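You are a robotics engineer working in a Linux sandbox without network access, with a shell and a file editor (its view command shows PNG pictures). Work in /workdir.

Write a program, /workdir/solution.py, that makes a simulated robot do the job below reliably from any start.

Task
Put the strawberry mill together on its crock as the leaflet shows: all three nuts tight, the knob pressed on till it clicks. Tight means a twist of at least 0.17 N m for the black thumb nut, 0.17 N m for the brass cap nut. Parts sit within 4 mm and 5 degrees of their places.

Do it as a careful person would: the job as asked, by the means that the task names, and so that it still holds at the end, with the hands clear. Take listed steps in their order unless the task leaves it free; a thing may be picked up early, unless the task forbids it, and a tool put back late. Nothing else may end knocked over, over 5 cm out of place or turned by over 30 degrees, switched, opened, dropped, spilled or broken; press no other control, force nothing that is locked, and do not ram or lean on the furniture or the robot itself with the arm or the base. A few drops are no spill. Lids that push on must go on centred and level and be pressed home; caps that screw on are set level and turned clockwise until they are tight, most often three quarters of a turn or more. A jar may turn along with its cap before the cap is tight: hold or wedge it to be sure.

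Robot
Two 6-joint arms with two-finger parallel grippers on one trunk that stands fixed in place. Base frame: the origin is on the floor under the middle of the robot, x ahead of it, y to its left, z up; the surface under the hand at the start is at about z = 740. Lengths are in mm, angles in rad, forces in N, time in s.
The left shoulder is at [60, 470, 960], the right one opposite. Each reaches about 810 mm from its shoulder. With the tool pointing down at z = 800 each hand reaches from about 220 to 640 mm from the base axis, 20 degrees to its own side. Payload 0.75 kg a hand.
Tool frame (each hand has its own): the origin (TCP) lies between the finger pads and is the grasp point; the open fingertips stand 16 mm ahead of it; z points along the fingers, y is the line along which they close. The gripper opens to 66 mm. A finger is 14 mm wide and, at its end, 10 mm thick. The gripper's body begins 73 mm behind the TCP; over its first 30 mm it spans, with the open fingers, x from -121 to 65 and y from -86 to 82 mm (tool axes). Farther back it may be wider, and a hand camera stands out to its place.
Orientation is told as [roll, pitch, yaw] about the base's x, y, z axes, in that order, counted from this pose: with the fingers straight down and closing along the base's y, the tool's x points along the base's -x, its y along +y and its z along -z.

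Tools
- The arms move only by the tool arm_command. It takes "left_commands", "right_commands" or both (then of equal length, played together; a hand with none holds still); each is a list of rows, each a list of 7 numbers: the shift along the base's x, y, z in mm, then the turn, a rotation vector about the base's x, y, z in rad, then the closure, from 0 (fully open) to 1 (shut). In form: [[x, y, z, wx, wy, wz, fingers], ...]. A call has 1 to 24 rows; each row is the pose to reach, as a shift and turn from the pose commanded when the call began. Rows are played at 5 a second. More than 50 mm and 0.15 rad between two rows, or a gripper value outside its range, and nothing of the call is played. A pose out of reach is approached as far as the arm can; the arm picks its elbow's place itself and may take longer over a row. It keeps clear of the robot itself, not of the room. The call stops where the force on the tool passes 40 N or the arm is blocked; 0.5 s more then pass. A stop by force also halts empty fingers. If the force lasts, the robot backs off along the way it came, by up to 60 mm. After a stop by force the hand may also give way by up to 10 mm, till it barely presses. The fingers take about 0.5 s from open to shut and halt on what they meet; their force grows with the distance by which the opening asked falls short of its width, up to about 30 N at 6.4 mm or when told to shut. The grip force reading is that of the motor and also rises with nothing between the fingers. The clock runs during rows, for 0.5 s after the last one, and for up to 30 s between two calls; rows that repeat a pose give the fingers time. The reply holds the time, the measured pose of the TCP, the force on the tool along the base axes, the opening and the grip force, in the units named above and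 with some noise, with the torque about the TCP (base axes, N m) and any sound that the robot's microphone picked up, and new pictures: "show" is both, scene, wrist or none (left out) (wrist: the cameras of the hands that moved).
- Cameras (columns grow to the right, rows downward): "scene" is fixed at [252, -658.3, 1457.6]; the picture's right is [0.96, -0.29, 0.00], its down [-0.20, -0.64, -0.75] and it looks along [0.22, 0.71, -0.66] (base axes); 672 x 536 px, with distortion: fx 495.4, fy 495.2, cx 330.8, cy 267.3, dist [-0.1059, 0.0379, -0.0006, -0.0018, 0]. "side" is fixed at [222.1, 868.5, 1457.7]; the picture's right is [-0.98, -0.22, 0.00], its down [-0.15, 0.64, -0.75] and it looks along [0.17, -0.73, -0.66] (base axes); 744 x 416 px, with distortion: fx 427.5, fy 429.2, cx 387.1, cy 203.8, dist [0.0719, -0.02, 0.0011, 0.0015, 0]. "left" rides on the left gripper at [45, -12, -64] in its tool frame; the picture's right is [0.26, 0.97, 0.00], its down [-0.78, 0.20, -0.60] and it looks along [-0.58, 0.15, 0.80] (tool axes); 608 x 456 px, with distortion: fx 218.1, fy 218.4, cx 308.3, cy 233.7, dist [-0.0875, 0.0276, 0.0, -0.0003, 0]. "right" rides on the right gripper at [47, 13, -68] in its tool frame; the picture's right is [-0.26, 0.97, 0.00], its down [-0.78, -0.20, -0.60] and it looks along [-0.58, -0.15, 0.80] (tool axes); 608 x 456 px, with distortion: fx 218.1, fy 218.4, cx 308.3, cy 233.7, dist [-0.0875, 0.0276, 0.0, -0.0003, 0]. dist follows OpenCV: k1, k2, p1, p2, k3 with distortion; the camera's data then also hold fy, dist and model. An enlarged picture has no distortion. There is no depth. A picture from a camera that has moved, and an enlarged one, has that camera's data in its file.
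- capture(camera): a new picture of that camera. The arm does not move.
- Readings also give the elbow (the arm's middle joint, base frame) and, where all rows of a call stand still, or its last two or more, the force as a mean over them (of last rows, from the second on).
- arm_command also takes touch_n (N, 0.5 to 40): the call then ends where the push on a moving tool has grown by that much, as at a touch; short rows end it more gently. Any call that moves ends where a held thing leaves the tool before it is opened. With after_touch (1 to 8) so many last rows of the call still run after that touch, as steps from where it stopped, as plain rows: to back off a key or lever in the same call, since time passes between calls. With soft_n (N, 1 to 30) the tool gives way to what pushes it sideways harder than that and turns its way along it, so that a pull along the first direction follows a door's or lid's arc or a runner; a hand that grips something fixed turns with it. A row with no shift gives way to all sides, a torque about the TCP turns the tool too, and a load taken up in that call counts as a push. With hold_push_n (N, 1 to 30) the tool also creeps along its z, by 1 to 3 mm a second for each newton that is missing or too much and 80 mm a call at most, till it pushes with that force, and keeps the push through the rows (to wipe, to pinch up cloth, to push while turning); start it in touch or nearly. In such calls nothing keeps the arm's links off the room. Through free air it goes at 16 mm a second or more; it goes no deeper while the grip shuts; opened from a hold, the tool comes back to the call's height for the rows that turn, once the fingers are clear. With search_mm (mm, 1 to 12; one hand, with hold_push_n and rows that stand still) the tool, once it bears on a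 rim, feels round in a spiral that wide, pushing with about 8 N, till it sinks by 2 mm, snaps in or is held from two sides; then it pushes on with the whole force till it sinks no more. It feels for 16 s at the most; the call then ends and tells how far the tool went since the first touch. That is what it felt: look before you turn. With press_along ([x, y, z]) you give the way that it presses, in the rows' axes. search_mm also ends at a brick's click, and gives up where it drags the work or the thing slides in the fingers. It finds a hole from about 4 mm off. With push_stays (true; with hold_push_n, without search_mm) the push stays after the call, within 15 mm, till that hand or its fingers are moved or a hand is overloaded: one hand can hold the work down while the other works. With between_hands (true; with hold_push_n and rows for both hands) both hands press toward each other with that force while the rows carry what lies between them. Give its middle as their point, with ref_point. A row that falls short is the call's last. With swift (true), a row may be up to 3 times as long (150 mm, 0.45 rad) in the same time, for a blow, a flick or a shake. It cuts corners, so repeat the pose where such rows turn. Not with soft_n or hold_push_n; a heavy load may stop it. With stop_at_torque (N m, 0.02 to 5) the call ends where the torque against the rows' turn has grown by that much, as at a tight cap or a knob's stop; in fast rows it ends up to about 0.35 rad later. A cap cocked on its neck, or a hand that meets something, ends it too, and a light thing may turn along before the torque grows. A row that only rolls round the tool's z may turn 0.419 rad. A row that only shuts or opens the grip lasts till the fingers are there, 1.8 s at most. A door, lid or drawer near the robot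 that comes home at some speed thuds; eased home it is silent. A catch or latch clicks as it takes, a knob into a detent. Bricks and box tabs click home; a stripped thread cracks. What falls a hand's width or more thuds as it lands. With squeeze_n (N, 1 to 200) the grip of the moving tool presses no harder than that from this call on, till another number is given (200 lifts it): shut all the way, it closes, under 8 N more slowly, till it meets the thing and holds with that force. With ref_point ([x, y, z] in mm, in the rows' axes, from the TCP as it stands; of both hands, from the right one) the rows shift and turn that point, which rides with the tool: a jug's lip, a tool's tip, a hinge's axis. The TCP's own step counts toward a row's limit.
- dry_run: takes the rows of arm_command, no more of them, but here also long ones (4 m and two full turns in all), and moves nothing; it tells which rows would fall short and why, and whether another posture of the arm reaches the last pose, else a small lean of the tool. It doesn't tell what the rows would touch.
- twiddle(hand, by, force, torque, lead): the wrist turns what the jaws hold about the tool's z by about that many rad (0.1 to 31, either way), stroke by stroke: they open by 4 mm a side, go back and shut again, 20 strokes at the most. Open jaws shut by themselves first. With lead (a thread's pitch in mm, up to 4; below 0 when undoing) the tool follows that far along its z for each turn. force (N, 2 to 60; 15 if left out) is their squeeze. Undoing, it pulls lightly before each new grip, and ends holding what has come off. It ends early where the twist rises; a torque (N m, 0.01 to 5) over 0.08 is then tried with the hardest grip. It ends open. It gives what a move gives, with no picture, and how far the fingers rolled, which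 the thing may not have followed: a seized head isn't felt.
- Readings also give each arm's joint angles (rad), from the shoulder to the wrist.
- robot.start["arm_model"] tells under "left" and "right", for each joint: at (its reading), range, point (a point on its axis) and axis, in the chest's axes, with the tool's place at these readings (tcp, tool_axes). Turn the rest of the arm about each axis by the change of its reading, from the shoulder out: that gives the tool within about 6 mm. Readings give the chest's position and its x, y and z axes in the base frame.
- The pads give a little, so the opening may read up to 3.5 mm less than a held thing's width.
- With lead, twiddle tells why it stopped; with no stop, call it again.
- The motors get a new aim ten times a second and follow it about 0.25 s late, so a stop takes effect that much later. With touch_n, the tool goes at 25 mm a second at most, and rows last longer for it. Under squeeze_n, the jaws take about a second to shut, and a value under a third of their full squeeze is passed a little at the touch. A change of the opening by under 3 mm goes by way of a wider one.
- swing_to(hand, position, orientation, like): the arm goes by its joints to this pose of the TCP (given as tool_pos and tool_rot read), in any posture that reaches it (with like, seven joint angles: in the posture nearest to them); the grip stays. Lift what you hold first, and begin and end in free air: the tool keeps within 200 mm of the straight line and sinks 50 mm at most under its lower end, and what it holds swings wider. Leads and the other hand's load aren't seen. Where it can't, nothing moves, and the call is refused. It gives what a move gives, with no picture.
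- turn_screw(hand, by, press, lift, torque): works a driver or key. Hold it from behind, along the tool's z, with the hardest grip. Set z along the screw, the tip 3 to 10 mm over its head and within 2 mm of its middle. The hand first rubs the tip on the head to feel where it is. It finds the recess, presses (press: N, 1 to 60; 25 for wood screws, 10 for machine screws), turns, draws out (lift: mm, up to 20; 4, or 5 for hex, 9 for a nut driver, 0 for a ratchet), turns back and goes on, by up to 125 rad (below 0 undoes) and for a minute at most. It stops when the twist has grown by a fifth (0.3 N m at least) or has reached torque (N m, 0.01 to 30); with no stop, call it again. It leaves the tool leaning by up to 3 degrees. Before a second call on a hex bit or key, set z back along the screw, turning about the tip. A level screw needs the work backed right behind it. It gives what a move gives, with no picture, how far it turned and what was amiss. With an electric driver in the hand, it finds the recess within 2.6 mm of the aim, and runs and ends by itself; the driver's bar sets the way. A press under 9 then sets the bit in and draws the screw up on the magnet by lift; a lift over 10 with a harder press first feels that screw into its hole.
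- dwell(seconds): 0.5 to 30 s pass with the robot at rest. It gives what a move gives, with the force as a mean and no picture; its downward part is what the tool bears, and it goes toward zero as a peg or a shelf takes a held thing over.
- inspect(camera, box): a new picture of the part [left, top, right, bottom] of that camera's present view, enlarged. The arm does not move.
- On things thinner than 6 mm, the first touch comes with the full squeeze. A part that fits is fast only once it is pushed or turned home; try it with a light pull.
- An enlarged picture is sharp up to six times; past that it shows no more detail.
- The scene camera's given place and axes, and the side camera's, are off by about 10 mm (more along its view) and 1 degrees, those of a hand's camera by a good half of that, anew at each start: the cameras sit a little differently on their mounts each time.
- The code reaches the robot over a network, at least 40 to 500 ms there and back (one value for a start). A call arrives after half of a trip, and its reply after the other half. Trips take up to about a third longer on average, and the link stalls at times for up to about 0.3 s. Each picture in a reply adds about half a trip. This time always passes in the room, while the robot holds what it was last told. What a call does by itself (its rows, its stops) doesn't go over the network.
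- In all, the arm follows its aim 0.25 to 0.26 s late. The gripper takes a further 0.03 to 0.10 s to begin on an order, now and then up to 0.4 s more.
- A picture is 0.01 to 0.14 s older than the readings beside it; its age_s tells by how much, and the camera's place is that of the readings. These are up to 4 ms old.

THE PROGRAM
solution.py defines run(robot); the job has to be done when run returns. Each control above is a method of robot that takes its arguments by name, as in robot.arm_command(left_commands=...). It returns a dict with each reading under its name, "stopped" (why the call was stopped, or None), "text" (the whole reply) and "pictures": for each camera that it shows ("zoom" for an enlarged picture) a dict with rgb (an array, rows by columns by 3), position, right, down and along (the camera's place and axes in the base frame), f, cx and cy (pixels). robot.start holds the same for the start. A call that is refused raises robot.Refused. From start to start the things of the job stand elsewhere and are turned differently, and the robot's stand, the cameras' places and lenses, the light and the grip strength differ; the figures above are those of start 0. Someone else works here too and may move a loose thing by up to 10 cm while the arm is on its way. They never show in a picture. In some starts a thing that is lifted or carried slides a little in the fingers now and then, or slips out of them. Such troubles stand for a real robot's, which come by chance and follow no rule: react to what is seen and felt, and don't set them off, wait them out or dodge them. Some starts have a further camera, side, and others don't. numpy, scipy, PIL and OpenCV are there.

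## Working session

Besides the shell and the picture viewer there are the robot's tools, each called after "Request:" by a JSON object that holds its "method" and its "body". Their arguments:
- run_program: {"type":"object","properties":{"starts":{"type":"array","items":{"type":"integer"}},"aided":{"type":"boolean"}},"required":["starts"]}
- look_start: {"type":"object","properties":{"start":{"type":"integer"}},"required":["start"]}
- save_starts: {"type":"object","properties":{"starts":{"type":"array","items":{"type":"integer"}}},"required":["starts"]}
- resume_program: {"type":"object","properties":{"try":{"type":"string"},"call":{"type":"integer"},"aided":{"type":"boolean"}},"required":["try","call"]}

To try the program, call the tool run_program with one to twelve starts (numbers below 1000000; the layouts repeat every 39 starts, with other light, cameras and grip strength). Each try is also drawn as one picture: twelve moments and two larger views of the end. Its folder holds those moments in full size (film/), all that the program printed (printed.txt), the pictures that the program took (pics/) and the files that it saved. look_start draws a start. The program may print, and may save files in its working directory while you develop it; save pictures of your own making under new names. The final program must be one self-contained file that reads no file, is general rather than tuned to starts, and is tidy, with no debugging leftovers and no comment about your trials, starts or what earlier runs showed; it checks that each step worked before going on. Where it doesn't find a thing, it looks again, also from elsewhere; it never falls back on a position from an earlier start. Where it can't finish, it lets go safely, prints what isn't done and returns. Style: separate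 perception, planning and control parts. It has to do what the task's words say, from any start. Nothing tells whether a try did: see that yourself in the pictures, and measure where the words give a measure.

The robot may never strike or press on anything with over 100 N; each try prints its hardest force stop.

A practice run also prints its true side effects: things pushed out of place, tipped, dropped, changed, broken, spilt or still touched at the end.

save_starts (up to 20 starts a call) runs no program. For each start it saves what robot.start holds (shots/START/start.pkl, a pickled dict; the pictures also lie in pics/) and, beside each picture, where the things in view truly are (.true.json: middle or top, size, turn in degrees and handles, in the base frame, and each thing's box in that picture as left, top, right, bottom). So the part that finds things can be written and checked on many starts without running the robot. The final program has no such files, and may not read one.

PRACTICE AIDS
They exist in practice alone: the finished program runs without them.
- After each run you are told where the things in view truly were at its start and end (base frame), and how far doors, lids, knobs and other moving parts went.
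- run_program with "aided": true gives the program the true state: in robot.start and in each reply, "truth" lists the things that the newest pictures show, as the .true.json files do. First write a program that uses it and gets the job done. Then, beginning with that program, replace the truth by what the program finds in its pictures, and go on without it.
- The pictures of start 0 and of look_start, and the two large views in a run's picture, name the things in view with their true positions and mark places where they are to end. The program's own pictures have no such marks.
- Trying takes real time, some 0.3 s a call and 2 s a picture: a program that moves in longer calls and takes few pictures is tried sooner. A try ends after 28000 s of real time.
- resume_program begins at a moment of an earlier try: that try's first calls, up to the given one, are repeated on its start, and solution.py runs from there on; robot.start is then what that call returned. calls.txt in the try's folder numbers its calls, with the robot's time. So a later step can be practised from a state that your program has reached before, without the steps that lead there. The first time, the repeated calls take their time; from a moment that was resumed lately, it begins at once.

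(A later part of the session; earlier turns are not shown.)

```bash
cd /workdir; cat src/50_arm.py src/90_job.py
```

```text
# =============================================================================
# Control
# =============================================================================

class Setback(Exception):
    """A step did not go as planned."""


STIFFNESS = np.array([43, 265, 227, 10.4, 37, 10.4])        # of the joints, N m per rad
DROOP = np.array([0, 22, 11, 0, 0, 0]) * 1e-3               # how far each joint hangs below its aim
LEAST_STEP = np.array([0.3, 1.5, 1.5, 0.6, 0.3, 0.8]) * 1e-3
FAST, SLOW = dict(step=120, sweep=0.4, swift=True), dict(step=18, sweep=0.06)     # paces at which the hand rolls
TOUCH = 13.0            # an upward force that the joints' friction does not explain


class Friction:
    """How far each joint's aim must lead for it to move, learnt by a Kalman filter as the arm moves."""
    USUAL = np.array([4.5, 13, 5, 2.5, 1.5, 4.5]) * 1e-3
    SCATTER = np.array([0.8, 3, 4, 1, 4, 1]) * 1e-3

    def __init__(self):
        self.band = self.USUAL.copy()
        self.lead = np.zeros(6)
        self.doubt = np.array([np.diag([0.01, band / 3]) ** 2 for band in self.band])

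    def forget(self):
        self.lead = np.zeros(6)
        self.doubt[:, 0, 0] += 0.02 ** 2

    def learn(self, last_leg, travel):
        """Take in a move through free air."""
        self.doubt[:, 0, 0] += (0.1 * self.SCATTER + 8 * travel * self.SCATTER) ** 2
        self.doubt[:, 1, 1] += (0.02 * self.band) ** 2
        for k in range(6):
            slid = abs(last_leg[k]) > 1.5 * self.SCATTER[k]
            if slid or abs(self.lead[k]) > self.band[k]:
                way = np.array([1, np.sign(last_leg[k] if slid else self.lead[k])])
                gain = self.doubt[k] @ way / (way @ self.doubt[k] @ way + self.SCATTER[k] ** 2)
                offset, wider = gain * (self.lead[k] - way[1] * self.band[k])
                self.lead[k] -= offset
                self.band[k] = np.clip(self.band[k] + wider, 0.4 * self.USUAL[k], 2.2 * self.USUAL[k])
                self.doubt[k] -= np.outer(gain, way @ self.doubt[k])


class Link:
    """The robot, and its latest readings."""

    def __init__(self, robot):
        self.robot = robot
        self.readings = dict(robot.start)
        self.clicked = False    # whether a catch was heard since this was last cleared

    def call(self, control, **arguments):
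        try:
            reply = getattr(self.robot, control)(**arguments)
        except self.robot.Refused as refusal:
            raise Setback(f'the robot refused a move ({refusal})') from refusal
        self.readings.update(reply)
        heard = str(reply.get('heard'))
        self.clicked = self.clicked or 'click' in heard or 'snap' in heard
        return reply


class Arm:
    """One arm, moved joint by joint so that friction and softness are allowed for."""

    def __init__(self, link, side):
        self.link, self.side = link, side
        start = link.robot.start
        chest = pose(start['chest position'], Rotation.from_matrix(np.transpose(start['chest axes'])).as_matrix())
        self.chain = Chain(start['arm_model'][side], chest)
        self.calibration = Calibration(self.chain)
        self.lens = Picture(start['pictures'][side])
        self.calibration.note_mount(self.read_tool, self.lens.told)
        self.shoulder = self.chain.shoulder
        self.friction = Friction()
        self.closure = 0.0
        self.clear_view = None              # the pixels that the open fingers leave free
        self.held, self.grip = None, None   # the part in the fingers, and its pose in the tool's frame
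        self.joints = self.reading('joint angles')[self.chain.used]
        self.take_readings()

    def reading(self, name):
        return np.array(self.link.readings[f'{self.side}_{name}'])

    @property
    def read_tool(self):
        return pose(self.reading('tool_pos'), Rotation.from_euler('xyz', self.reading('tool_rot')).as_matrix() @ FINGERS_DOWN)

    @property
    def tool(self):
        return self.calibration.tool(self.joints)

    @property
    def gap(self):
        return float(self.reading('finger_gap'))

    @property
    def load(self):
        """The pose of the held part."""
        return self.tool @ self.grip

    @property
    def roll(self):
        """The last joint's angle, counted anticlockwise as the hand's camera sees it."""
        return float(self.chain.roll_sign * self.joints[5])

    @property
    def twist(self):
        """The clockwise torque that the last joint gives beyond its friction, in N m."""
        return float((-self.chain.roll_sign * self.friction.lead[5] - self.friction.band[5]) * STIFFNESS[5])

    def take_readings(self, read_tool=None):
        coarse = self.reading('joint angles')[self.chain.used]
        exact = self.chain.solve(self.read_tool if read_tool is None else read_tool, coarse)
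        joints = coarse if exact is None else exact
        self.friction.lead = self.friction.lead + self.joints - joints
        self.joints = joints

    def lens_at(self, tool):
        """The hand's camera at a pose of the tool, to tell what it would see."""
        self.lens.frame = tool @ self.calibration.mount
        return self.lens

    def photograph(self, points=None):
        """A picture from the hand's camera, enlarged to some points if they are given."""
        if points is None:
            picture = Picture(self.link.call('capture', camera=self.side)['pictures'][self.side])
        else:
            size = np.array([self.lens.width, self.lens.height])
            pixels = np.clip(self.lens_at(self.tool).project(points), 0, size)
            half = np.maximum(np.ptp(pixels, axis=0) / 2 + 6, size / 12)
            middle = np.clip((pixels.min(0) + pixels.max(0)) / 2, size / 12, size - size / 12)
            box = [int(v) for v in np.r_[np.maximum(middle - half, 0), np.minimum(middle + half, size)]]
            picture = Picture(self.link.call('inspect', camera=self.side, box=box)['pictures']['zoom'])
        self.calibration.note_mount(self.read_tool, picture.told)
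        self.take_readings(picture.told @ inverse(self.calibration.told_mount))
        picture.side, picture.joints, picture.frame = self.side, self.joints, self.tool @ self.calibration.mount
        return picture

    def send(self, changes, free=True, step=40.0, sweep=0.135, **options):
        """Change the joints' aims by each of the given amounts in turn; True unless the robot stopped.

        A row moves the tool by step mm and turns it by sweep at the most, and the motion starts and ends gently.
        """
        start, before = self.joints - DROOP + self.friction.lead, self.joints
        corners = start + np.vstack([np.zeros(6), changes])
        path = np.vstack([corners[:1]] + [np.linspace(a, b, int(np.abs(a - b).max() / 0.05) + 2)[1:]
                                          for a, b in zip(corners, corners[1:])])
        frames = [self.chain.forward(joints)[0] for joints in path]
        legs = [difference(a, b, a[:3, 3]) for a, b in zip(frames, frames[1:])]
        covered = np.cumsum([0] + [max(norm(d[:3]), norm(d[3:]) * step / sweep, 1e-6) for d in legs])
        marks = [0.0]
        while marks[-1] < covered[-1]:
            marks.append(marks[-1] + min(step, 10 + 0.8 * marks[-1], 1.5 + 0.55 * (covered[-1] - marks[-1])))
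        aims = [self.chain.forward(np.array([np.interp(mark, covered, column) for column in path.T]))[0] for mark in marks]
        for first in range(0, len(aims) - 1, 24):
            base = aims[first]
            rows = [[*map(float, difference(base, aim, base[:3, 3])), self.closure] for aim in aims[first + 1:first + 25]]
            reply = self.link.call('arm_command', **{f'{self.side}_commands': rows}, **options)
            if reply['stopped']:
                break
        self.take_readings()
        moved = self.joints - before
        self.friction.lead = self.friction.lead + changes[-1]
        if reply['stopped']:
            self.friction.forget()
            if self.held and 'left the tool' in reply['stopped']:
                raise Setback(f'the {self.held} slipped out of the fingers')
        elif free:
            self.friction.learn(moved if len(changes) == 1 else moved - changes[-2] + np.sign(moved) * self.friction.band,
                                np.abs(moved[:5]).max())
        return not reply['stopped']

    def follow(self, waypoints, force=None, **options):
        """Go through some joint readings, with the aims leading by the friction's band and by a force at the end."""
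        changes, last = [], self.joints
        for joints in waypoints:
            effort = np.zeros(6) if force is None or joints is not waypoints[-1] else self.lead_for(force)
            way = joints - last + effort
            lead = np.sign(way) * self.friction.band * (np.abs(way) > LEAST_STEP)
            changes.append(joints - self.joints + effort + lead - self.friction.lead)
            last = joints
        return self.send(changes, **options)

    def line(self, goal, start=None):
        """Joint readings along the straight way to a tool pose, or None."""
        tool, joints = (self.tool, self.joints) if start is None else (start, self.calibration.joints_for(start))
        waypoints = []
        way = difference(tool, goal, tool[:3, 3])
        count = int(max(norm(way[:3]) / 30, norm(way[3:]) / 0.12)) + 1
        for k in range(count):
            joints = self.calibration.joints_for(move_about(tool[:3, 3], way * (k + 1) / count) @ tool, joints)
            if joints is None or np.any(np.abs(joints - self.chain.limits.mean(1)) > np.ptp(self.chain.limits, axis=1) / 2):
                return None
            waypoints.append(joints)
        return waypoints

    def glide(self, goal, **options):
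        waypoints = self.line(goal)
        return waypoints is not None and self.follow(waypoints, **options)

    def settle(self, goal, point=(0, 0, 12.0), within=0.4, height=1.5, tries=8):
        """Bring the tool to a pose, and a point that rides with it very near its place.

        The big joints stick, so the wrist alone makes up the last millimetres.
        """
        wrist = (0, 0, -WRIST_TO_TCP)
        for _ in range(tries):
            tool = self.tool
            centre = carry(tool, point)
            error = difference(tool, goal, centre)
            if norm(carry(goal, wrist)[:2] - carry(tool, wrist)[:2]) > 2.5 + within or abs(error[2]) > height:
                if not self.glide(goal, step=15) or self.reading('contact_force')[2] > TOUCH:
                    raise Setback('the hand cannot get to its place')
            elif norm(error[:2]) > within or abs(error[5]) > 0.2 * DEG + within / 100:
                weights = np.array([1, 1, 0.2, 10, 10, 100])
                jacobian = self.chain.jacobian(self.joints, centre)[:, 3:] * weights[:, None]
                change = np.linalg.solve(jacobian.T @ jacobian + 10 ** 2 * np.eye(3), jacobian.T @ (error * weights))
                self.follow([self.joints + np.r_[0, 0, 0, change]])
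            else:
                return True
        return False

    def lead_for(self, force):
        """How far the aims must run ahead of the joints for the tool to push with a force."""
        return self.chain.jacobian(self.joints, self.tool[:3, 3])[:3].T @ force / 1000 / STIFFNESS

    def ease(self):
        """Stop pushing on whatever the tool touches."""
        return self.follow([self.joints], free=False, step=10)

    def roll_by(self, angle, **options):
        """Turn the last joint's aim alone; whatever push the other joints give stays."""
        return self.send([np.eye(6)[5] * self.chain.roll_sign * angle], free=False, **options)

    def roll_to(self, angle, **options):
        return self.roll_by(angle - self.roll - self.chain.roll_sign * self.friction.lead[5], **options)

    def swing(self, joints):
        """Let the robot take the arm to some joint readings, even through the straight wrist."""
        tool, like = self.chain.forward(joints)[0], self.reading('joint angles')
        like[self.chain.used] = joints
        angles = Rotation.from_matrix(tool[:3, :3] @ FINGERS_DOWN).as_euler('xyz')
        reply = self.link.call('swing_to', hand=self.side, position=tool[:3, 3].tolist(), orientation=angles.tolist(),
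                               like=like.tolist())
        self.take_readings()
        self.friction.forget()
        return not reply['stopped']

    def set_gap(self, gap, **options):
        self.closure = float(np.clip(1 - gap / FULL_GAP, 0, 1))
        self.send([np.zeros(6)], free=False, **options)


# =============================================================================
# The job
# =============================================================================

MOST_SETBACKS = 7       # for one step


class Assembly(Fastener):
    """The leaflet's steps in their order, and what to do when one goes wrong."""

    def __init__(self, robot):
        super().__init__(robot)
        self.explored = False

    def find_lost(self, name):
        """Search for all that is missing; the crock and the part for this step must turn up."""
        if 'crock' in self.missing and not self.find('crock'):
            raise Setback('the crock is not to be found')
        if name in self.missing and norm((self.missing[name] - self.seats(name)[0][:3, 3])[:2]) < 50:
            self.find_on_mill(name)
        for other in [lost for lost in self.missing if lost != name]:
            self.find(other, rounds=1)
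        if (name in self.missing or name not in self.world.things) and not self.find(name):
            raise Setback(f'the {name} is not to be found')

    def step(self, name):
        self.find_lost(name)
        if name in self.mill:
            arm = self.reach_for(name)
        else:
            crock = self.world.frame('crock')
            if name == 'hopper' or self.planner.awkwardness(crock[:2, 3], yaw_of(crock), [name]) > 3.5:
                self.arrange()
            self.link.clicked = False
            arm = self.put_on(name)
        if name in UPRIGHT:
            self.fasten(arm, name)
        self.undone.remove(name)
        snapshot(self, name[:3])  #dev

    def make_safe(self):
        """Leave both hands empty and clear of the work."""
        for arm in sorted(self.arms, key=lambda arm: arm.joints[4] < 0):
            if arm.held == 'knob' and self.link.clicked:
                self.world.put('knob', arm.load)
                self.mill.append('knob')
                arm.held = None
            if arm.held:
                self.put_away(arm)
            if not arm.held:
                self.withdraw(arm)

    def build(self):
        setbacks, troubled = collections.Counter(), False
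        while self.undone and setbacks[self.undone[0]] < MOST_SETBACKS:
            name = self.undone[0]
            try:
                if troubled:
                    self.make_safe()
                if not self.explored:
                    self.explore()
                    self.explored = True
                    snapshot(self, 'map')  #dev
                self.step(name)
                troubled = False
            except Exception as setback:
                print(f'A setback on the way to the {name}: {setback}.')
                log('SETBACK', name, setback, '' if isinstance(setback, Setback) else traceback.format_exc())  #dev
                self.planner.shunned += [self.latest] if self.latest else []
                self.latest = None
                setbacks[name] += 1
                troubled = True

    def stand_down(self):
        """Take the hands out of the way, and tell what is not done."""
        if self.undone:
            print(f'The mill is not finished. Not in place or not fast: {", ".join(self.undone)}.')
                self.make_safe()
        for arm in self.arms:
            with contextlib.suppress(Setback):
                self.park(arm)


def run(robot):
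    job = Assembly(robot)
    job.build()
    job.stand_down()
```

```bash
cd /workdir; cat src/60_skills.py; cat dev/harness.py dev/main.py; ls runs | tail -14
```

```text
# =============================================================================
# Skills: moving, looking and holding
# =============================================================================

GOOD_FIT, POOR_FIT = 0.45, 0.28
# How far a part may have moved in the fingers: on its way, and since a look a moment ago.
SLIDE, SLIGHT_SLIDE = Doubt(4, 3, 5 * DEG, 5 * DEG), Doubt(3, 2, 2 * DEG, 2 * DEG)


def levelled(name, frame):
    """The pose of a part with a slight tilt taken out, about the same middle."""
    if tilt_of(frame) > (5 if name in ('crank', 'bar', 'hopper') else 8) * DEG:
        return frame
    return turned_about(frame, carry(frame, SHAPES[name].middle), turn_between(frame[:3, 2], UP))


class Workshop:
    """The two arms in their world, and the skills that all steps share."""

    def __init__(self, robot):
        self.link = Link(robot)
        self.arms = [Arm(self.link, side) for side in ('left', 'right')]
        self.world = World()
        self.planner = Planner(self.world, self.arms)
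        self.mill = ['crock']   # the parts that have been put together
        self.missing = {}       # parts that are not where they were, with the last place at which they were seen
        self.latest = None      # the last part that a hand went for, and the station

    def other(self, arm):
        return self.arms[arm is self.arms[0]]

    def travel(self, arm, goal):
        if arm.shoulder[1] * (goal[1, 3] - arm.shoulder[1] / 2) < 0:
            self.park(self.other(arm))
        waypoints = self.planner.route(arm, goal)
        if waypoints is None:
            raise Setback('there is no free way for the hand')
        for joints in waypoints:
            if not arm.follow([joints]):
                raise Setback('the hand met something on its way')

    def park(self, arm):
        outward = 0.1 * np.sign(arm.shoulder[1])
        rest = pose(arm.shoulder + 260 * heading(outward) + 50 * UP, pointing(outward, 0.1))
        if arm.joints[4] < 0:
            joints = arm.calibration.joints_for(rest)
            arm.follow([joints * (1, 1, 1, 0, 0, 0) - (0, 0, 0, 0, 0.4, 0)])
            arm.swing(joints)
        if norm(arm.tool[:3, 3] - rest[:3, 3]) > 40:
            self.travel(arm, rest)

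    def sight(self, arm, bodies, doubt, blockers=(), picture=None):
        """Take a close picture of some bodies and find them in it."""
        if picture is None:
            points = np.vstack([carry(b.frame, b.shape.edges[::5, :3]) for b in bodies])
            if doubt.yaw > 1 and bodies[0].shape.period:
                middle = bodies[0].middle if doubt.pivot is None else doubt.pivot
                points = np.vstack([(points - middle) @ about_z(k) + middle for k in range(6)])
            picture = arm.photograph(np.vstack([points + way for way in np.vstack([np.eye(3), -np.eye(3)]) * doubt.shift]))
        fit = locate(picture, bodies, fingers_at(arm.tool, arm.gap) + list(blockers), doubt)
        fit.picture = picture
        return fit

    def in_view(self, arm, *without):
        """What may hide something from an arm's camera, apart from its fingers."""
        held = [Body(SHAPES[arm.held], arm.load)] if arm.held else []
        return held + [self.world.things[name] for name in self.mill if name not in without and name in self.world.things]

    def lose(self, name):
        self.missing[name] = self.world.frame(name)[:3, 3]
        raise Setback(f'the {name} is not where it was')

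    def mill_in_view(self, arm):
        """The mill's large parts, which tell its pose, and what may hide them."""
        names = [name for name in self.mill if name in ('hopper', 'bar')] or ['crock']
        return [self.world.things[name] for name in names], self.in_view(arm, *names)

    def look_at_mill(self, arm, doubt):
        """Bring the mill's pose up to date, from aside if a held part is in the way."""
        if arm.held:
            bodies, blockers = self.mill_in_view(arm)
            arm.glide(self.planner.vantage(arm, bodies, blockers[1:]), step=20)
        bodies, blockers = self.mill_in_view(arm)
        fit = self.sight(arm, bodies, doubt, blockers)
        if fit.score < POOR_FIT + 0.05:
            fit = max(fit, self.sight(arm, bodies, Doubt(25, 8, 1.5 * DEG, 12 * DEG), blockers), key=lambda f: f.score)
        if fit.score < POOR_FIT:
            self.lose('crock')
        self.world.move(self.mill, fit.move)

    def glance_at_mill(self, arm):
        """Correct the mill's place by what little of it shows from here."""
        bodies, blockers = self.mill_in_view(arm)
        fit = self.sight(arm, bodies, Doubt(3, 2, 0.7 * DEG, 0.1 * DEG), blockers)
        if fit.score > POOR_FIT + 0.05 and fit.count > 100:
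            self.world.move(self.mill, fit.move)

    def close_in(self, name, grasp, station):
        """Bring the open fingers round a part, steering by pictures."""
        arm, self.latest = station.arm, (name, station)
        self.park(self.other(arm))
        arm.set_gap(station.opening)
        self.travel(arm, station.above)
        for doubt, back in ((Doubt(14, 7, 3 * DEG, 6 * DEG), 14), (Doubt(4, 3, 1.5 * DEG, 2 * DEG), 0)):
            if name == 'crock':
                self.look_at_mill(arm, doubt)
            else:
                part = self.world.things[name]
                fit = self.sight(arm, [part], doubt, self.in_view(arm))
                as_expected = norm(carry(fit.move, part.middle) - part.middle) < 4 and norm(turn_of(fit.move)) < 4 * DEG
                if fit.score < (POOR_FIT - 0.06 if as_expected else GOOD_FIT - 0.07 if back else POOR_FIT):
                    self.lose(name)
                self.world.put(name, levelled(name, fit.move @ self.world.frame(name)))
            goal = self.world.frame(name) @ grasp.tool @ pose((0, 0, -back))
            arm.settle(goal, within=1.5 if back else 0.8, height=3 if back else 1.0)
            log('at', back, (difference(arm.tool, goal, goal[:3, 3]) * SIX).round(1))  #dev
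        if norm(carry(arm.tool, (0, 0, 12)) - carry(goal, (0, 0, 12))) > 3:
            raise Setback(f'the fingers do not get round the {name}')
        arm.set_gap(0)
        log('shut', arm.gap, grasp.width)  #dev
        if not -4.5 < arm.gap - grasp.width < (2.0 if name == 'crock' else 1.0):
            arm.set_gap(station.opening)
            arm.glide(station.above, step=15)
            self.lose(name)

    def pick(self, transfer):
        arm, name = transfer.arm, transfer.name
        self.close_in(name, transfer.grasp, transfer.pick)
        arm.held, arm.grip = name, inverse(arm.tool) @ self.world.things.pop(name).frame
        arm.glide(shifted(arm.tool, 25 * UP), step=15)
        self.check_grip(arm, SLIDE)

    def check_grip(self, arm, doubt):
        """See how the held part sits in the fingers."""
        tool, held = arm.tool, Body(SHAPES[arm.held], arm.load)
        blockers = self.in_view(arm)[1:] if arm.held in ('sieve', 'paddle') else []
        if arm.gap > 2 and len(visible_edges(arm.lens_at(tool), [held], blockers + fingers_at(tool, arm.gap))) < 60:
            return
        fit = self.sight(arm, [held], doubt, blockers)
        if fit.score < 0.4:
            wide = self.sight(arm, [held], Doubt(15, 10, 20 * DEG, 8 * DEG), blockers)
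            fit = wide if wide.score > max(fit.score + 0.05, POOR_FIT + 0.05) else fit
        if fit.score < POOR_FIT - 0.04 or arm.gap < 2:
            raise Setback(f'the {arm.held} is not in the fingers')
        arm.grip = inverse(arm.tool) @ fit.move @ tool @ arm.grip
        log('grip', arm.gap, arm.grip[:3, 3], (arm.load[:2, 2] / DEG).round(1))  #dev

    def height(self, arm, seat):
        """How far the held part is above its seat."""
        return float((inverse(seat) @ arm.load)[2, 3])

    def hover(self, arm, seat, height, within):
        arm.settle(seat @ pose((0, 0, height)) @ inverse(arm.grip), arm.grip[:3, 3], within)
        log('hover', err(arm, seat))  #dev

    def lower(self, arm, seat, force=3.0, step=5.0, depth=6.0):
        """Lower the held part towards its seat till it rests on something; give its height."""
        pressing = False
        while True:
            before = self.height(arm, seat)
            goal = seat @ pose((0, 0, before - (1.5 if pressing else step))) @ inverse(arm.grip)
            arm.glide(goal, step=8, free=False, force=-force * UP if pressing else None)
            height = self.height(arm, seat)
            log('down', pressing, err(arm, seat), arm.reading('contact_force').round())  #dev
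            if (pressing and before - height < 0.7) or height < -depth:
                return height
            pressing = before - height < step / 2

    def set_down(self, arm, goal, opening):
        self.travel(arm, shifted(goal, SET_DOWN_RISE * UP) @ inverse(arm.grip))
        self.check_grip(arm, SLIDE)
        arm.glide(shifted(goal, 5 * UP) @ inverse(arm.grip), step=12)
        self.lower(arm, goal, 1.5)
        self.release(arm, opening, levelled(arm.held, arm.load))

    def release(self, arm, opening, frame):
        arm.ease()
        self.world.put(arm.held, frame)
        arm.held = None
        arm.set_gap(opening)
        arm.glide(shifted(arm.tool, 12 * UP) @ pose((0, 0, -20)), step=15)

    def withdraw(self, arm):
        """Take a hand away from whatever it is near or grips."""
        arm.ease()
        if arm.closure == 1:
            arm.set_gap(arm.gap + 16)
        if arm.joints[4] < 0:
            for back in (100, 50):
                if arm.glide(shifted(arm.tool @ pose((0, 0, -back)), 0.4 * back * UP), step=20):
                    break
            self.park(arm)
        elif arm.tool[2, 3] < TABLE + 220:
            arm.glide(shifted(arm.tool, 15 * UP) @ pose((0, 0, -25)), step=15)

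    def put_away(self, arm):
        """Put a held part down in a free place, or note that it has left the fingers."""
        name = arm.held
        arm.set_gap(0)
        if arm.gap < 2:
            self.missing[name], arm.held = arm.load[:3, 3], None
            return
        arm.ease()
        arm.glide(shifted(arm.tool, 30 * UP), step=12)
        with contextlib.suppress(Setback):
            self.check_grip(arm, SLIDE)
        crock, doubt = self.world.frame('crock')[:3, 3], 100 * ('crock' in self.missing)
        goal, opening = self.planner.resting_place(arm, [crock + doubt * heading(k * np.pi / 4) for k in range(8)])
        self.travel(arm, shifted(goal, 35 * UP) @ inverse(arm.grip))
        self.lower(arm, goal, 1.5)
        self.release(arm, opening, levelled(name, arm.load))

    def shift(self, transfer):
        """Move a part to another place on the table."""
        log('shift', transfer.name, transfer.arm.side, transfer.cost, transfer.goal[:3, 3])  #dev
        self.pick(transfer)
        self.set_down(transfer.arm, transfer.goal, transfer.place.opening)

    def drag(self, plan):
        """Drag the crock, with what is on it, by one of its ears."""
        arm = plan.arm
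        self.close_in('crock', plan.grasp, plan.pick)
        start, hold = self.world.frame('crock'), arm.tool
        way = difference(start, plan.goal, start[:3, 3]) * (1, 1, 0, 0, 0, 1)
        count = int(max(norm(way[:2]) / 20, abs(way[5]) / 0.1)) + 1
        for share in [*np.linspace(0, 1, count + 1)[1:], 1, 1]:
            joints = arm.calibration.joints_for(move_about(start[:3, 3], share * way) @ hold, arm.joints)
            if joints is None or not arm.send([joints - arm.joints], free=False, step=10) or arm.gap < 35:
                break
            log('drag', share, (difference(arm.tool, move_about(start[:3, 3], share * way) @ hold, arm.tool[:3, 3]) * SIX).round(1), arm.gap)  #dev
        arm.ease()
        end = arm.tool @ inverse(hold) @ start
        self.world.move(self.mill, standing(*end[:2, 3], start[2, 3], yaw_of(end)) @ inverse(start))
        arm.set_gap(FULL_GAP)
        arm.glide(arm.tool @ pose((0, 0, -50)), step=20)
        self.look_at_mill(arm, Doubt(25, 5, 1.5 * DEG, 20 * DEG))


import pickle, traceback, os, sys, time
np.set_printoptions(linewidth=200,suppress=True,precision=2)
NAMES={'stoneware crock':'crock','mill hopper':'hopper','sieve disc':'sieve','mill paddle':'paddle','red bridge bar':'bar','mill crank':'crank','black thumb nut':'nut','brass cap nut':'cap','red crank knob':'knob','yellow hopper tray':'left tray','yellow crank tray':'right tray','mill leaflet':'leaflet'}
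SIX=np.array([1,1,1,57.3,57.3,57.3])
def true_frame(t):
    F=standing(t['centre'][0],t['centre'][1],t['foot_top_z'][0],t['yaw']*DEG)
    if 'tray' in t['name']: return F@standing(0,0,0,np.pi/2)
    if 'leaflet' in t['name']: return F@standing(0,0,0,np.pi/2)@pose([-96,0,0])
    return F@pose([-26.7,0,0]) if t['name']=='mill crank' else F
LOG=open('log.txt','w')
def log(*a): print(f'[{REC.count()}]',*[(round(x,2) if isinstance(x,float) else x) for x in a],file=LOG,flush=True)
class Recorder:
    def __init__(s,robot,offset=0):
        s._r=robot; s.start=robot.start; s.Refused=robot.Refused; s.log=[('start',{},s._strip(robot.start))]; s.offset=offset; s.truth=robot.start.get('truth',[])
    def count(s): return s.offset+len(s.log)-1
    def _strip(s,r):
        r=dict(r); r['pictures']={k:{a:b for a,b in p.items() if a!='rgb'} for k,p in r.get('pictures',{}).items()}
        return r
    def __getattr__(s,name):
        def f(**k):
            r=getattr(s._r,name)(**k); s.log.append((name,k,s._strip(r)))
            if r.get('truth'): s.truth=r['truth']
            if r.get('stopped'): log('STOPPED',name,r['stopped'])
            for l in r['text'].split('\n'):
                if 'sound' in l or 'heard' in l or 'click' in l or 'thud' in l: log('SOUND',l)
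            return r
        return f
    def save(s): pickle.dump(s.log,open('rec.pkl','wb'))
def overlay(pic,bodies=(),blockers=(),text=''):
    im=(255*(pic.rgb[:,:,::-1]/255.)**0.75).astype(np.uint8)
    if len(bodies):
        P=visible_edges(pic,bodies,blockers,300)[:,:3]
        for u,v in np.round(pic.project(P)).astype(int): im[min(v,im.shape[0]-1),max(u-1,0):u+1]=(0,255,0)
    cv2.putText(im,text,(3,14),0,.5,(0,0,0),3); cv2.putText(im,text,(3,14),0,.5,(255,255,255),1)
    return im
def shape_name(shape):
    return next((n for n,s in SHAPES.items() if s is shape),None) or ('finger',next(k for k,s in FINGERS.items() if s is shape))
_locate=locate
def locate(picture,bodies,blockers,doubt,**k):
    t=time.process_time(); fit=_locate(picture,bodies,blockers,doubt); names='+'.join(shape_name(b.shape) for b in bodies)
    d=difference(np.eye(4),fit.move,bodies[0].middle)*SIX
    log('locate',names,fit.score,fit.count,d.round(1),time.process_time()-t)
    tag=f'fit{REC.count():04d}_{names}'
    while os.path.exists(tag+'.jpg'): tag+='_'
    cv2.imwrite(tag+'.jpg',overlay(picture,[b.moved(fit.move) for b in bodies],blockers,f'{REC.count()} {names} {fit.score:.2f} {fit.count}'),[1,92])
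    pickle.dump(dict(pic={k:v for k,v in vars(picture).items() if k not in('_tones','rgb')},png=cv2.imencode('.png',picture.rgb)[1].tobytes(),bodies=[(shape_name(b.shape),b.frame) for b in bodies],blockers=[(shape_name(b.shape),b.frame) for b in blockers],doubt=vars(doubt),move=fit.move,score=fit.score),open(tag+'.pkl','wb'))
    return fit
def snapshot(job,tag):
    if tag=='map': log('world',{n:b.frame[:3,3].round().tolist() for n,b in job.world.things.items()})
    plain=lambda o,skip:{k:v for k,v in vars(o).items() if k not in skip}
    pickle.dump(dict(call=REC.count(),start=FIRST,readings={k:v for k,v in job.link.readings.items() if k!='pictures'},
        job=plain(job,('link','arms','world','planner','pictures','latest')),
        world=plain(job.world,('things',)),things={n:b.frame for n,b in job.world.things.items()},
        arms=[(plain(a,('link','chain','calibration','lens','friction')),plain(a.calibration,('chain',))) for a in job.arms],friction=[vars(a.friction) for a in job.arms]),open(f'ck_{tag}.pkl','wb'))
    log('checkpoint',tag,'t',job.link.readings.get('time'),'cpu',round(time.process_time()),'MB',__import__('resource').getrusage(0).ru_maxrss//1024,time.strftime('%H:%M'))
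def resumed(robot): return len(robot.start.get('pictures',()))<3
def begin(robot,cls,resume=None):
    global REC,FIRST
    if resume is None and resumed(robot):
        import glob
        found=[]
        for f in sorted(glob.glob('/workdir/runs/*/ck_*.pkl'))[::-1]:
            if f.split('/')[3]<'032': break
            r=pickle.load(open(f,'rb'))['readings']
            found.append((round(sum(norm(np.subtract(r[k],robot.start[k])) for k in('left_tool_pos','right_tool_pos','left_finger_gap','right_finger_gap')),0),-os.path.getmtime(f),f))
        d,_,f=min(found); resume=f.split('/')[3],f.split('ck_')[1][:-4]; print('resumed',resume,d)
    if resume is None:
        REC=Recorder(robot); FIRST={k:v for k,v in robot.start.items() if k!='pictures'}; FIRST['pictures']={k:{**p,'rgb':np.zeros_like(p['rgb'][:,:,:1])} for k,p in robot.start['pictures'].items() if k in('left','right')}
        return cls(REC)
    ck=pickle.load(open(f'/workdir/runs/{resume[0]}/ck_{resume[1]}.pkl','rb')); FIRST=ck['start']
    REC=Recorder(robot,ck['call']); now=robot.start; REC.start=FIRST; job=cls(REC)
    job.link.readings.update(ck['readings']); job.link.readings.update(now)
    vars(job).update(ck['job']); vars(job.world).update(ck['world'])
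    for n,F in ck['things'].items(): job.world.put(n,F)
    for a,(d,c) in zip(job.arms,ck['arms']): vars(a).update(d); vars(a.calibration).update(c); a.take_readings()
    for a,f in zip(job.arms,ck.get('friction',())): vars(a.friction).update(f)
    return job
def truths(name=None):
    return [(NAMES[t['name']],t['centre'],t.get('yaw'),t.get('tilt'),t.get('foot_top_z')) for t in REC.truth if t['name'] in NAMES and (name is None or NAMES[t['name']] in name)]
def side_shot(camera='scene',point=None,half=60):
    """a zoomed picture from a fixed camera, for the developer's eyes"""
    d=json.load(open(f'/workdir/start0/pics/000_{camera}.json')); d['rgb']=np.zeros((9,9,3)); px=Picture(d).project(np.array(point,float))
    r=REC.inspect(camera=camera,box=[int(px[0]-half),int(px[1]-half*.75),int(px[0]+half),int(px[1]+half*.75)])
    cv2.imwrite(f'fit{REC.count():04d}_{camera}.jpg',overlay(Picture(r['pictures']['zoom']),text=str(REC.count())))
def err(A,seat):
    F=A.tool@A.grip; return (difference(seat,F,seat[:3,3])*SIX).round(1)
MOVES=open('moves.txt','w'); _follow=Arm.follow
def follow(self,waypoints,**k):
    q=self.joints; l=self.friction.lead.copy(); r=_follow(self,waypoints,**k); f=lambda v:' '.join(f'{x*1000:6.1f}' for x in v)
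    print(REC.count(),self.side[0],'F' if k.get('free',True) else 'c',len(waypoints),'want',f(waypoints[-1]-q),'| miss',f(self.joints-waypoints[-1]),'| lead',f(self.friction.lead),'| band',f(self.friction.band),file=MOVES,flush=True); return r
Arm.follow=follow
import json
def run(robot):
    try: main(robot)
    except Exception: print(REC.count(),traceback.format_exc().strip().split('\n')[-1][:200]); log(traceback.format_exc())
    finally: REC.save()
def main(robot):
    job=begin(robot,Assembly)
    job.build(); job.stand_down()
    print('undone',job.undone,job.link.readings['time'])
039_start8
039_start9
040_start10
040_start11
040_start12
040_start13
040_start15
040_start16
040_start17
040_start18
040_start19
040_start20
040_start21
040_start22
```

```bash
cd /workdir; for s in 22 12; do echo == $s; grep -E "stroke|nudge|nut at|SETBACK|STOPPED|checkpoint|first turn" runs/040_start$s/log.txt | sed -n '1,90p' | cut -c1-150; done
```

```text
== 22
[116] checkpoint map t 242.0 cpu 54 MB 257 19:27
[179] SETBACK hopper Can't pickle <class '<run_path>.Station'>: import of module '<run_path>' failed Traceback (most recent call last):
[224] SETBACK sieve Can't pickle <class '<run_path>.Station'>: import of module '<run_path>' failed Traceback (most recent call last):
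[264] SETBACK paddle Can't pickle <class '<run_path>.Station'>: import of module '<run_path>' failed Traceback (most recent call last):
[331] SETBACK bar Can't pickle <class '<run_path>.Station'>: import of module '<run_path>' failed Traceback (most recent call last):
[388] first turn 6.44 5.46 [-0.3 -0.2  5.5 -0.3 -0.1 39.8]
[393] nut at [-1.4 -0.7  5. ] [([385.0, 110.0, 867.0], 134.0, 0, [860.0, 874.0])]
[397] stroke True True -2.8 0.0 0.13
[402] nut at [-0.5 -0.5  4. ] [([385.0, 110.0, 866.0], 176.0, 0, [859.0, 873.0])]
[406] stroke True True -2.8 -0.02 0.12
[411] nut at [-0.8 -0.6  3.2] [([385.0, 110.0, 865.0], -139.0, 0, [858.0, 872.0])]
[415] stroke True True -2.79 0.05 0.14
[420] nut at [0.2 0.4 2.1] [([386.0, 111.0, 865.0], -94.0, 0, [858.0, 872.0])]
[429] stroke False True -2.79 0.02 0.14
[434] nut at [0.  0.3 1.2] [([386.0, 111.0, 864.0], -49.0, 0, [857.0, 871.0])]
[441] stroke False True -2.8 0.01 0.11
[446] nut at [-0.2  0.4  0.6] [([386.0, 111.0, 863.0], -4.0, 0, [856.0, 870.0])]
[453] STOPPED arm_command stopped in row 16 (left hand): the torque grew by the amount asked; the commanded pose is now the measured one
[453] stroke False False -2.38 -0.04 -0.24
[454] nudge -2.39 0.24 0.32
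[455] nudge -2.41 0.27 0.45
[456] nudge -2.44 0.28 0.45
[463] SETBACK nut Can't pickle <class '<run_path>.Station'>: import of module '<run_path>' failed Traceback (most recent call last):
[474] SETBACK second nut the hand cannot get to its place 
[542] first turn 6.31 5.11 [-0.3  0.8  5.1 -0.5 -0.3 37.9]
[547] nut at [-0.5 -0.1  5.7] [([291.0, 255.0, 867.0], 163.0, 0, [860.0, 874.0]), ([385.0, 111.0, 862.0], 64.0, 0, [855.0, 869.0])]
[552] stroke True True -2.8 -0.04 0.1
[557] nut at [-0.7  0.1  4.7] [([291.0, 255.0, 866.0], -158.0, 0, [859.0, 873.0]), ([385.0, 111.0, 862.0], 64.0, 0, [855.0, 869.0])]
[561] stroke True True -2.8 -0.03 0.12
[566] nut at [-1.1 -0.   3.9] [([291.0, 255.0, 865.0], -120.0, 0, [858.0, 872.0]), ([385.0, 111.0, 862.0], 65.0, 0, [855.0, 869.0])]
[570] stroke True True -2.8 -0.05 0.14
[575] nut at [-1.   0.2  3. ] [([290.0, 255.0, 865.0], -82.0, 0, [858.0, 872.0]), ([385.0, 111.0, 862.0], 65.0, 0, [855.0, 869.0])]
[579] stroke True True -2.8 -0.07 0.13
[584] nut at [-1.4  0.1  2.1] [([290.0, 254.0, 864.0], -43.0, 0, [857.0, 871.0]), ([385.0, 111.0, 862.0], 65.0, 0, [855.0, 869.0])]
[591] stroke False True -2.8 -0.1 0.18
[596] nut at [-2.3  0.3  1.4] [([289.0, 255.0, 863.0], 1.0, 0, [856.0, 870.0]), ([385.0, 112.0, 862.0], 65.0, 0, [855.0, 869.0])]
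[603] stroke False True -2.79 -0.03 0.47
[608] nut at [2.3 1.4 0.5] [([294.0, 256.0, 862.0], 56.0, 0, [855.0, 869.0]), ([293.0, 84.0, 862.0], 31.0, 0, [855.0, 869.0])]
[612] STOPPED arm_command stopped in row 3 (left hand): the torque grew by the amount asked; the commanded pose is now the measured one
[612] stroke False False 2.76 -0.1 -0.14
[613] nudge 2.76 0.15 0.53
[614] nudge 2.73 0.21 0.43
[615] nudge 2.7 0.18 0.47
[616] nudge 2.67 0.15 0.51
[617] nudge 2.64 0.15 0.5
[618] nudge 2.61 0.15 0.49
[619] nudge 2.58 0.18 0.48
[620] nudge 2.55 0.19 0.44
[621] nudge 2.52 0.22 0.45
[622] nudge 2.49 0.2 0.44
[623] nudge 2.46 0.18 0.44
[624] nudge 2.43 0.16 0.43
[627] STOPPED arm_command stopped in row 11 (left hand): the held thing left the tool; the commanded pose is now the measured one
[627] stroke False False -1.02 -0.1 -0.1
[628] nudge -1.04 -0.03 0.05
[629] nudge -1.06 0.12 0.13
[630] nudge -1.1 0.06 0.09
[632] stroke False True -2.76 0.31 0.09
[638] SETBACK second nut the second nut is not where it was 
[646] SETBACK second nut the crock is not where it was 
[666] nut at [0.3 0.1 1.4] [([314.0, 218.0, 862.0], 9.0, 0, [855.0, 869.0]), ([201.0, 89.0, 862.0], -10.0, 0, [855.0, 869.0])]
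[671] STOPPED arm_command stopped in row 3 (left hand): the torque grew by the amount asked; the commanded pose is now the measured one
[671] stroke False False 2.78 -0.08 -0.06
[672] nudge 2.78 0.23 0.51
[673] nudge 2.75 0.23 0.53
[674] nudge 2.73 0.27 0.48
[675] nudge 2.69 0.26 0.49
[676] nudge 2.66 0.24 0.52
[677] nudge 2.63 0.22 0.49
[678] nudge 2.6 0.2 0.47
[679] nudge 2.57 0.26 0.43
[680] nudge 2.54 0.2 0.47
[681] nudge 2.51 0.21 0.43
[682] nudge 2.48 0.23 0.39
[683] nudge 2.45 0.21 0.42
[691] checkpoint sec t 1121.1 cpu 87 MB 257 19:43
[737] SETBACK crank Can't pickle <class '<run_path>.Station'>: import of module '<run_path>' failed Traceback (most recent call last):
[796] first turn 6.49 5.43 [ 0.   0.5  5.4 -0.1 -0.2 40.6]
[803] nut at [ 1.5 -0.9  4.6] [([259.0, 153.0, 879.0], -129.0, 0, [870.0, 887.0])]
[814] nut at [ 1.2 -0.8  3.8] [([259.0, 153.0, 878.0], -91.0, 0, [869.0, 886.0])]
[825] nut at [ 0.9 -0.4  2.8] [([259.0, 153.0, 877.0], -57.0, 0, [868.0, 885.0])]
[836] nut at [ 1.4 -0.5  2. ] [([259.0, 153.0, 876.0], -13.0, 0, [867.0, 884.0])]
[847] nut at [ 1.4 -0.5  1.1] [([259.0, 153.0, 875.0], 32.0, 0, [867.0, 884.0])]
[859] nut at [ 1.9 -0.5  0.4] [([260.0, 153.0, 874.0], 77.0, 0, [866.0, 883.0])]
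[871] nut at [ 0.3  0.  -0.2] [([258.0, 154.0, 874.0], 122.0, 1, [865.0, 882.0])]
[882] nut at [ 2.1 -0.  -0.3] [([260.0, 154.0, 874.0], 4.0, 1, [865.0, 882.0])]
[903] nut at [ 2.4 -0.1 -0.3] [([260.0, 154.0, 874.0], -123.0, 0, [865.0, 882.0])]
[908] stroke False True 1.01 0.15 0.25
[913] nut at [ 2.   0.9 -0.5] [([260.0, 155.0, 873.0], 161.0, 0, [865.0, 882.0])]
[917] STOPPED arm_command stopped in row 7 (left hand): the torque grew by the amount asked; the commanded pose is now the measured one
== 12
[120] checkpoint map t 257.7 cpu 57 MB 256 19:28
[189] SETBACK hopper Can't pickle <class '<run_path>.Station'>: import of module '<run_path>' failed Traceback (most recent call last):
[251] SETBACK sieve Can't pickle <class '<run_path>.Station'>: import of module '<run_path>' failed Traceback (most recent call last):
[314] SETBACK paddle Can't pickle <class '<run_path>.Station'>: import of module '<run_path>' failed Traceback (most recent call last):
[424] SETBACK bar Can't pickle <class '<run_path>.Station'>: import of module '<run_path>' failed Traceback (most recent call last):
[494] first turn 4.79 3.46 [ 0.1 -0.6  3.5 -0.9 -0.4 39.1]
[499] nut at [-1.5  0.2  5.9] [([305.0, 255.0, 867.0], -156.0, 0, [860.0, 874.0])]
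[503] stroke True True -2.8 -0.06 0.11
[508] nut at [-2.7  0.1  4.8] [([304.0, 255.0, 866.0], -116.0, 0, [859.0, 873.0])]
[512] stroke True True -2.8 -0.08 0.12
[517] nut at [-3.4  0.1  4. ] [([303.0, 255.0, 865.0], -77.0, 0, [858.0, 872.0])]
[522] stroke True True -2.81 -0.11 0.13
[527] nut at [-3.8  0.1  3. ] [([302.0, 255.0, 865.0], -45.0, 0, [858.0, 872.0])]
[532] stroke True True -2.81 -0.13 0.13
[537] nut at [-4.8  0.1  2. ] [([301.0, 255.0, 864.0], -3.0, 0, [857.0, 871.0])]
[545] stroke False True -2.8 -0.1 0.17
[550] nut at [-5.2 -0.6  1.1] [([301.0, 255.0, 863.0], 42.0, 0, [856.0, 870.0])]
[557] STOPPED arm_command stopped in row 24 (left hand): the torque grew by the amount asked; the commanded pose is now the measured one
[557] stroke False False -2.77 -0.06 -0.2
[558] nudge -2.78 0.15 0.45
[559] nudge -2.8 0.21 0.4
[560] nudge -2.82 0.27 0.55
[561] nudge -2.86 0.24 0.53
[562] nudge -2.88 0.27 0.35
[563] nudge -2.91 0.31 0.55
[572] SETBACK nut the crock is not where it was 
[597] nut at [-1.3  0.9  1.5] [([306.0, 253.0, 862.0], 85.0, 0, [855.0, 869.0])]
[605] STOPPED arm_command stopped in row 4 (left hand): the torque grew by the amount asked; the commanded pose is now the measured one
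[605] stroke False False 2.62 -0.05 -0.24
[606] nudge 2.61 0.22 0.4
[607] nudge 2.6 0.39 0.57
[608] nudge 2.57 0.4 0.59
[616] checkpoint nut t 982.8 cpu 112 MB 256 19:39
[688] first turn 5.35 4.63 [-0.2 -0.7  4.6 -0.5 -0.3 38.7]
[693] nut at [-0.4 -0.8  3.7] [([307.0, 250.0, 862.0], 83.0, 0, [855.0, 869.0]), ([263.0, 84.0, 867.0], -22.0, 0, [860.0, 874.0])]
[701] stroke True True -2.8 0.01 0.1
[706] nut at [-1.1 -0.5  2.8] [([307.0, 250.0, 862.0], 83.0, 0, [855.0, 869.0]), ([262.0, 84.0, 866.0], 22.0, 0, [859.0, 873.0])]
[713] stroke False True -2.8 -0.03 0.12
[718] nut at [-2.1 -0.7  1.8] [([308.0, 250.0, 862.0], 82.0, 0, [855.0, 869.0]), ([261.0, 84.0, 865.0], 67.0, 0, [858.0, 872.0])]
[727] stroke False True -2.8 -0.05 0.1
[732] nut at [-2.6 -0.6  1.1] [([308.0, 250.0, 862.0], 82.0, 0, [855.0, 869.0]), ([261.0, 84.0, 865.0], 111.0, 0, [858.0, 872.0])]
[739] stroke False True -2.79 0.02 0.08
[744] nut at [-3.3 -0.4  0.2] [([308.0, 250.0, 862.0], 82.0, 0, [855.0, 869.0]), ([260.0, 84.0, 864.0], 156.0, 0, [857.0, 871.0])]
[751] stroke False True -2.8 -0.02 0.1
[756] nut at [-4.5 -0.1 -0.8] [([308.0, 250.0, 862.0], 81.0, 0, [855.0, 869.0]), ([259.0, 85.0, 863.0], -159.0, 0, [856.0, 870.0])]
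[763] STOPPED arm_command stopped in row 16 (left hand): the torque grew by the amount asked; the commanded pose is now the measured one
[763] stroke False False -2.41 -0.04 -0.24
[764] nudge -2.42 0.22 0.32
[765] nudge -2.45 0.25 0.51
[766] nudge -2.47 0.28 0.52
[767] nudge -2.5 0.3 0.58
[774] SETBACK second nut Can't pickle <class '<run_path>.Station'>: import of module '<run_path>' failed Traceback (most recent call last):
[881] SETBACK crank the crank is not in the fingers 
[882] STOPPED arm_command stopped in row 1 (left hand): the held thing left the tool; the commanded pose is now the measured one
[882] SETBACK crank the crank slipped out of the fingers 
[929] SETBACK crank the crank is not in the fingers 
[930] STOPPED arm_command stopped in row 1 (left hand): the held thing left the tool; the commanded pose is now the measured one
[930] SETBACK crank the crank slipped out of the fingers 
[1029] SETBACK crank Can't pickle <class '<run_path>.Station'>: import of module '<run_path>' failed Traceback (most recent call last):
[1071] STOPPED arm_command stopped in row 8 (right hand): the held thing left the tool; the commanded pose is now the measured one
[1071] SETBACK cap the cap slipped out of the fingers 
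[1124] first turn 5.26 4.24 [ 0.4  2.   4.2  0.2  0.2 41.5]
[1131] nut at [-1.3  0.5  4. ] [([282.0, 165.0, 879.0], 121.0, 1, [870.0, 887.0])]
[1143] nut at [-1.9  0.6  3. ] [([281.0, 165.0, 878.0], 166.0, 0, [869.0, 886.0])]
[1154] nut at [-1.6 -0.1  2.4] [([281.0, 165.0, 877.0], -150.0, 1, [868.0, 886.0])]
[1166] nut at [-2.3  0.2  1.7] [([280.0, 165.0, 876.0], -106.0, 1, [868.0, 885.0])]
[1178] nut at [-2.4 -0.7  0.5] [([280.0, 164.0, 875.0], -60.0, 1, [867.0, 884.0])]
[1190] nut at [-3.  -0.7 -0.1] [([280.0, 164.0, 875.0], -15.0, 1, [866.0, 883.0])]
[1202] nut at [-3.9 -0.4 -1.1] [([279.0, 164.0, 874.0], 30.0, 1, [865.0, 882.0])]
[1214] nut at [-3.5 -1.  -1.1] [([279.0, 164.0, 874.0], 76.0, 1, [865.0, 883.0])]
[1235] nut at [-7.1  1.1 -1. ] [([276.0, 166.0, 874.0], 51.0, 1, [865.0, 882.0])]
[1241] stroke False True 0.61 0.2 0.31
[1246] nut at [-6.5  1.8 -1.4] [([276.0, 167.0, 873.0], -24.0, 1, [865.0, 882.0])]
[1251] STOPPED arm_command stopped in row 7 (left hand): the torque grew by the amount asked; the commanded pose is now the measured one
[1251] stroke False False 2.53 -0.06 -0.18
[1252] nudge 2.52 0.16 0.44
[1253] nudge 2.48 0.11 0.36
[1254] nudge 2.46 0.13 0.36
[1255] nudge 2.43 0.15 0.36
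[1256] nudge 2.4 0.14 0.4
[1257] nudge 2.37 0.11 0.32
[1258] nudge 2.34 0.13 0.37
[1259] nudge 2.31 0.12 0.37
[1260] nudge 2.28 0.14 0.38
[1261] nudge 2.25 0.14 0.38
[1262] nudge 2.22 0.15 0.35
[1263] nudge 2.19 0.17 0.38
[1265] stroke False True 0.62 0.26 0.26
[1270] nut at [-8.2  3.1 -1.3] [([274.0, 167.0, 873.0], -54.0, 1, [865.0, 882.0])]
[1276] STOPPED arm_command stopped in row 3 (left hand): the torque grew by the amount asked; the commanded pose is now the measured one
```

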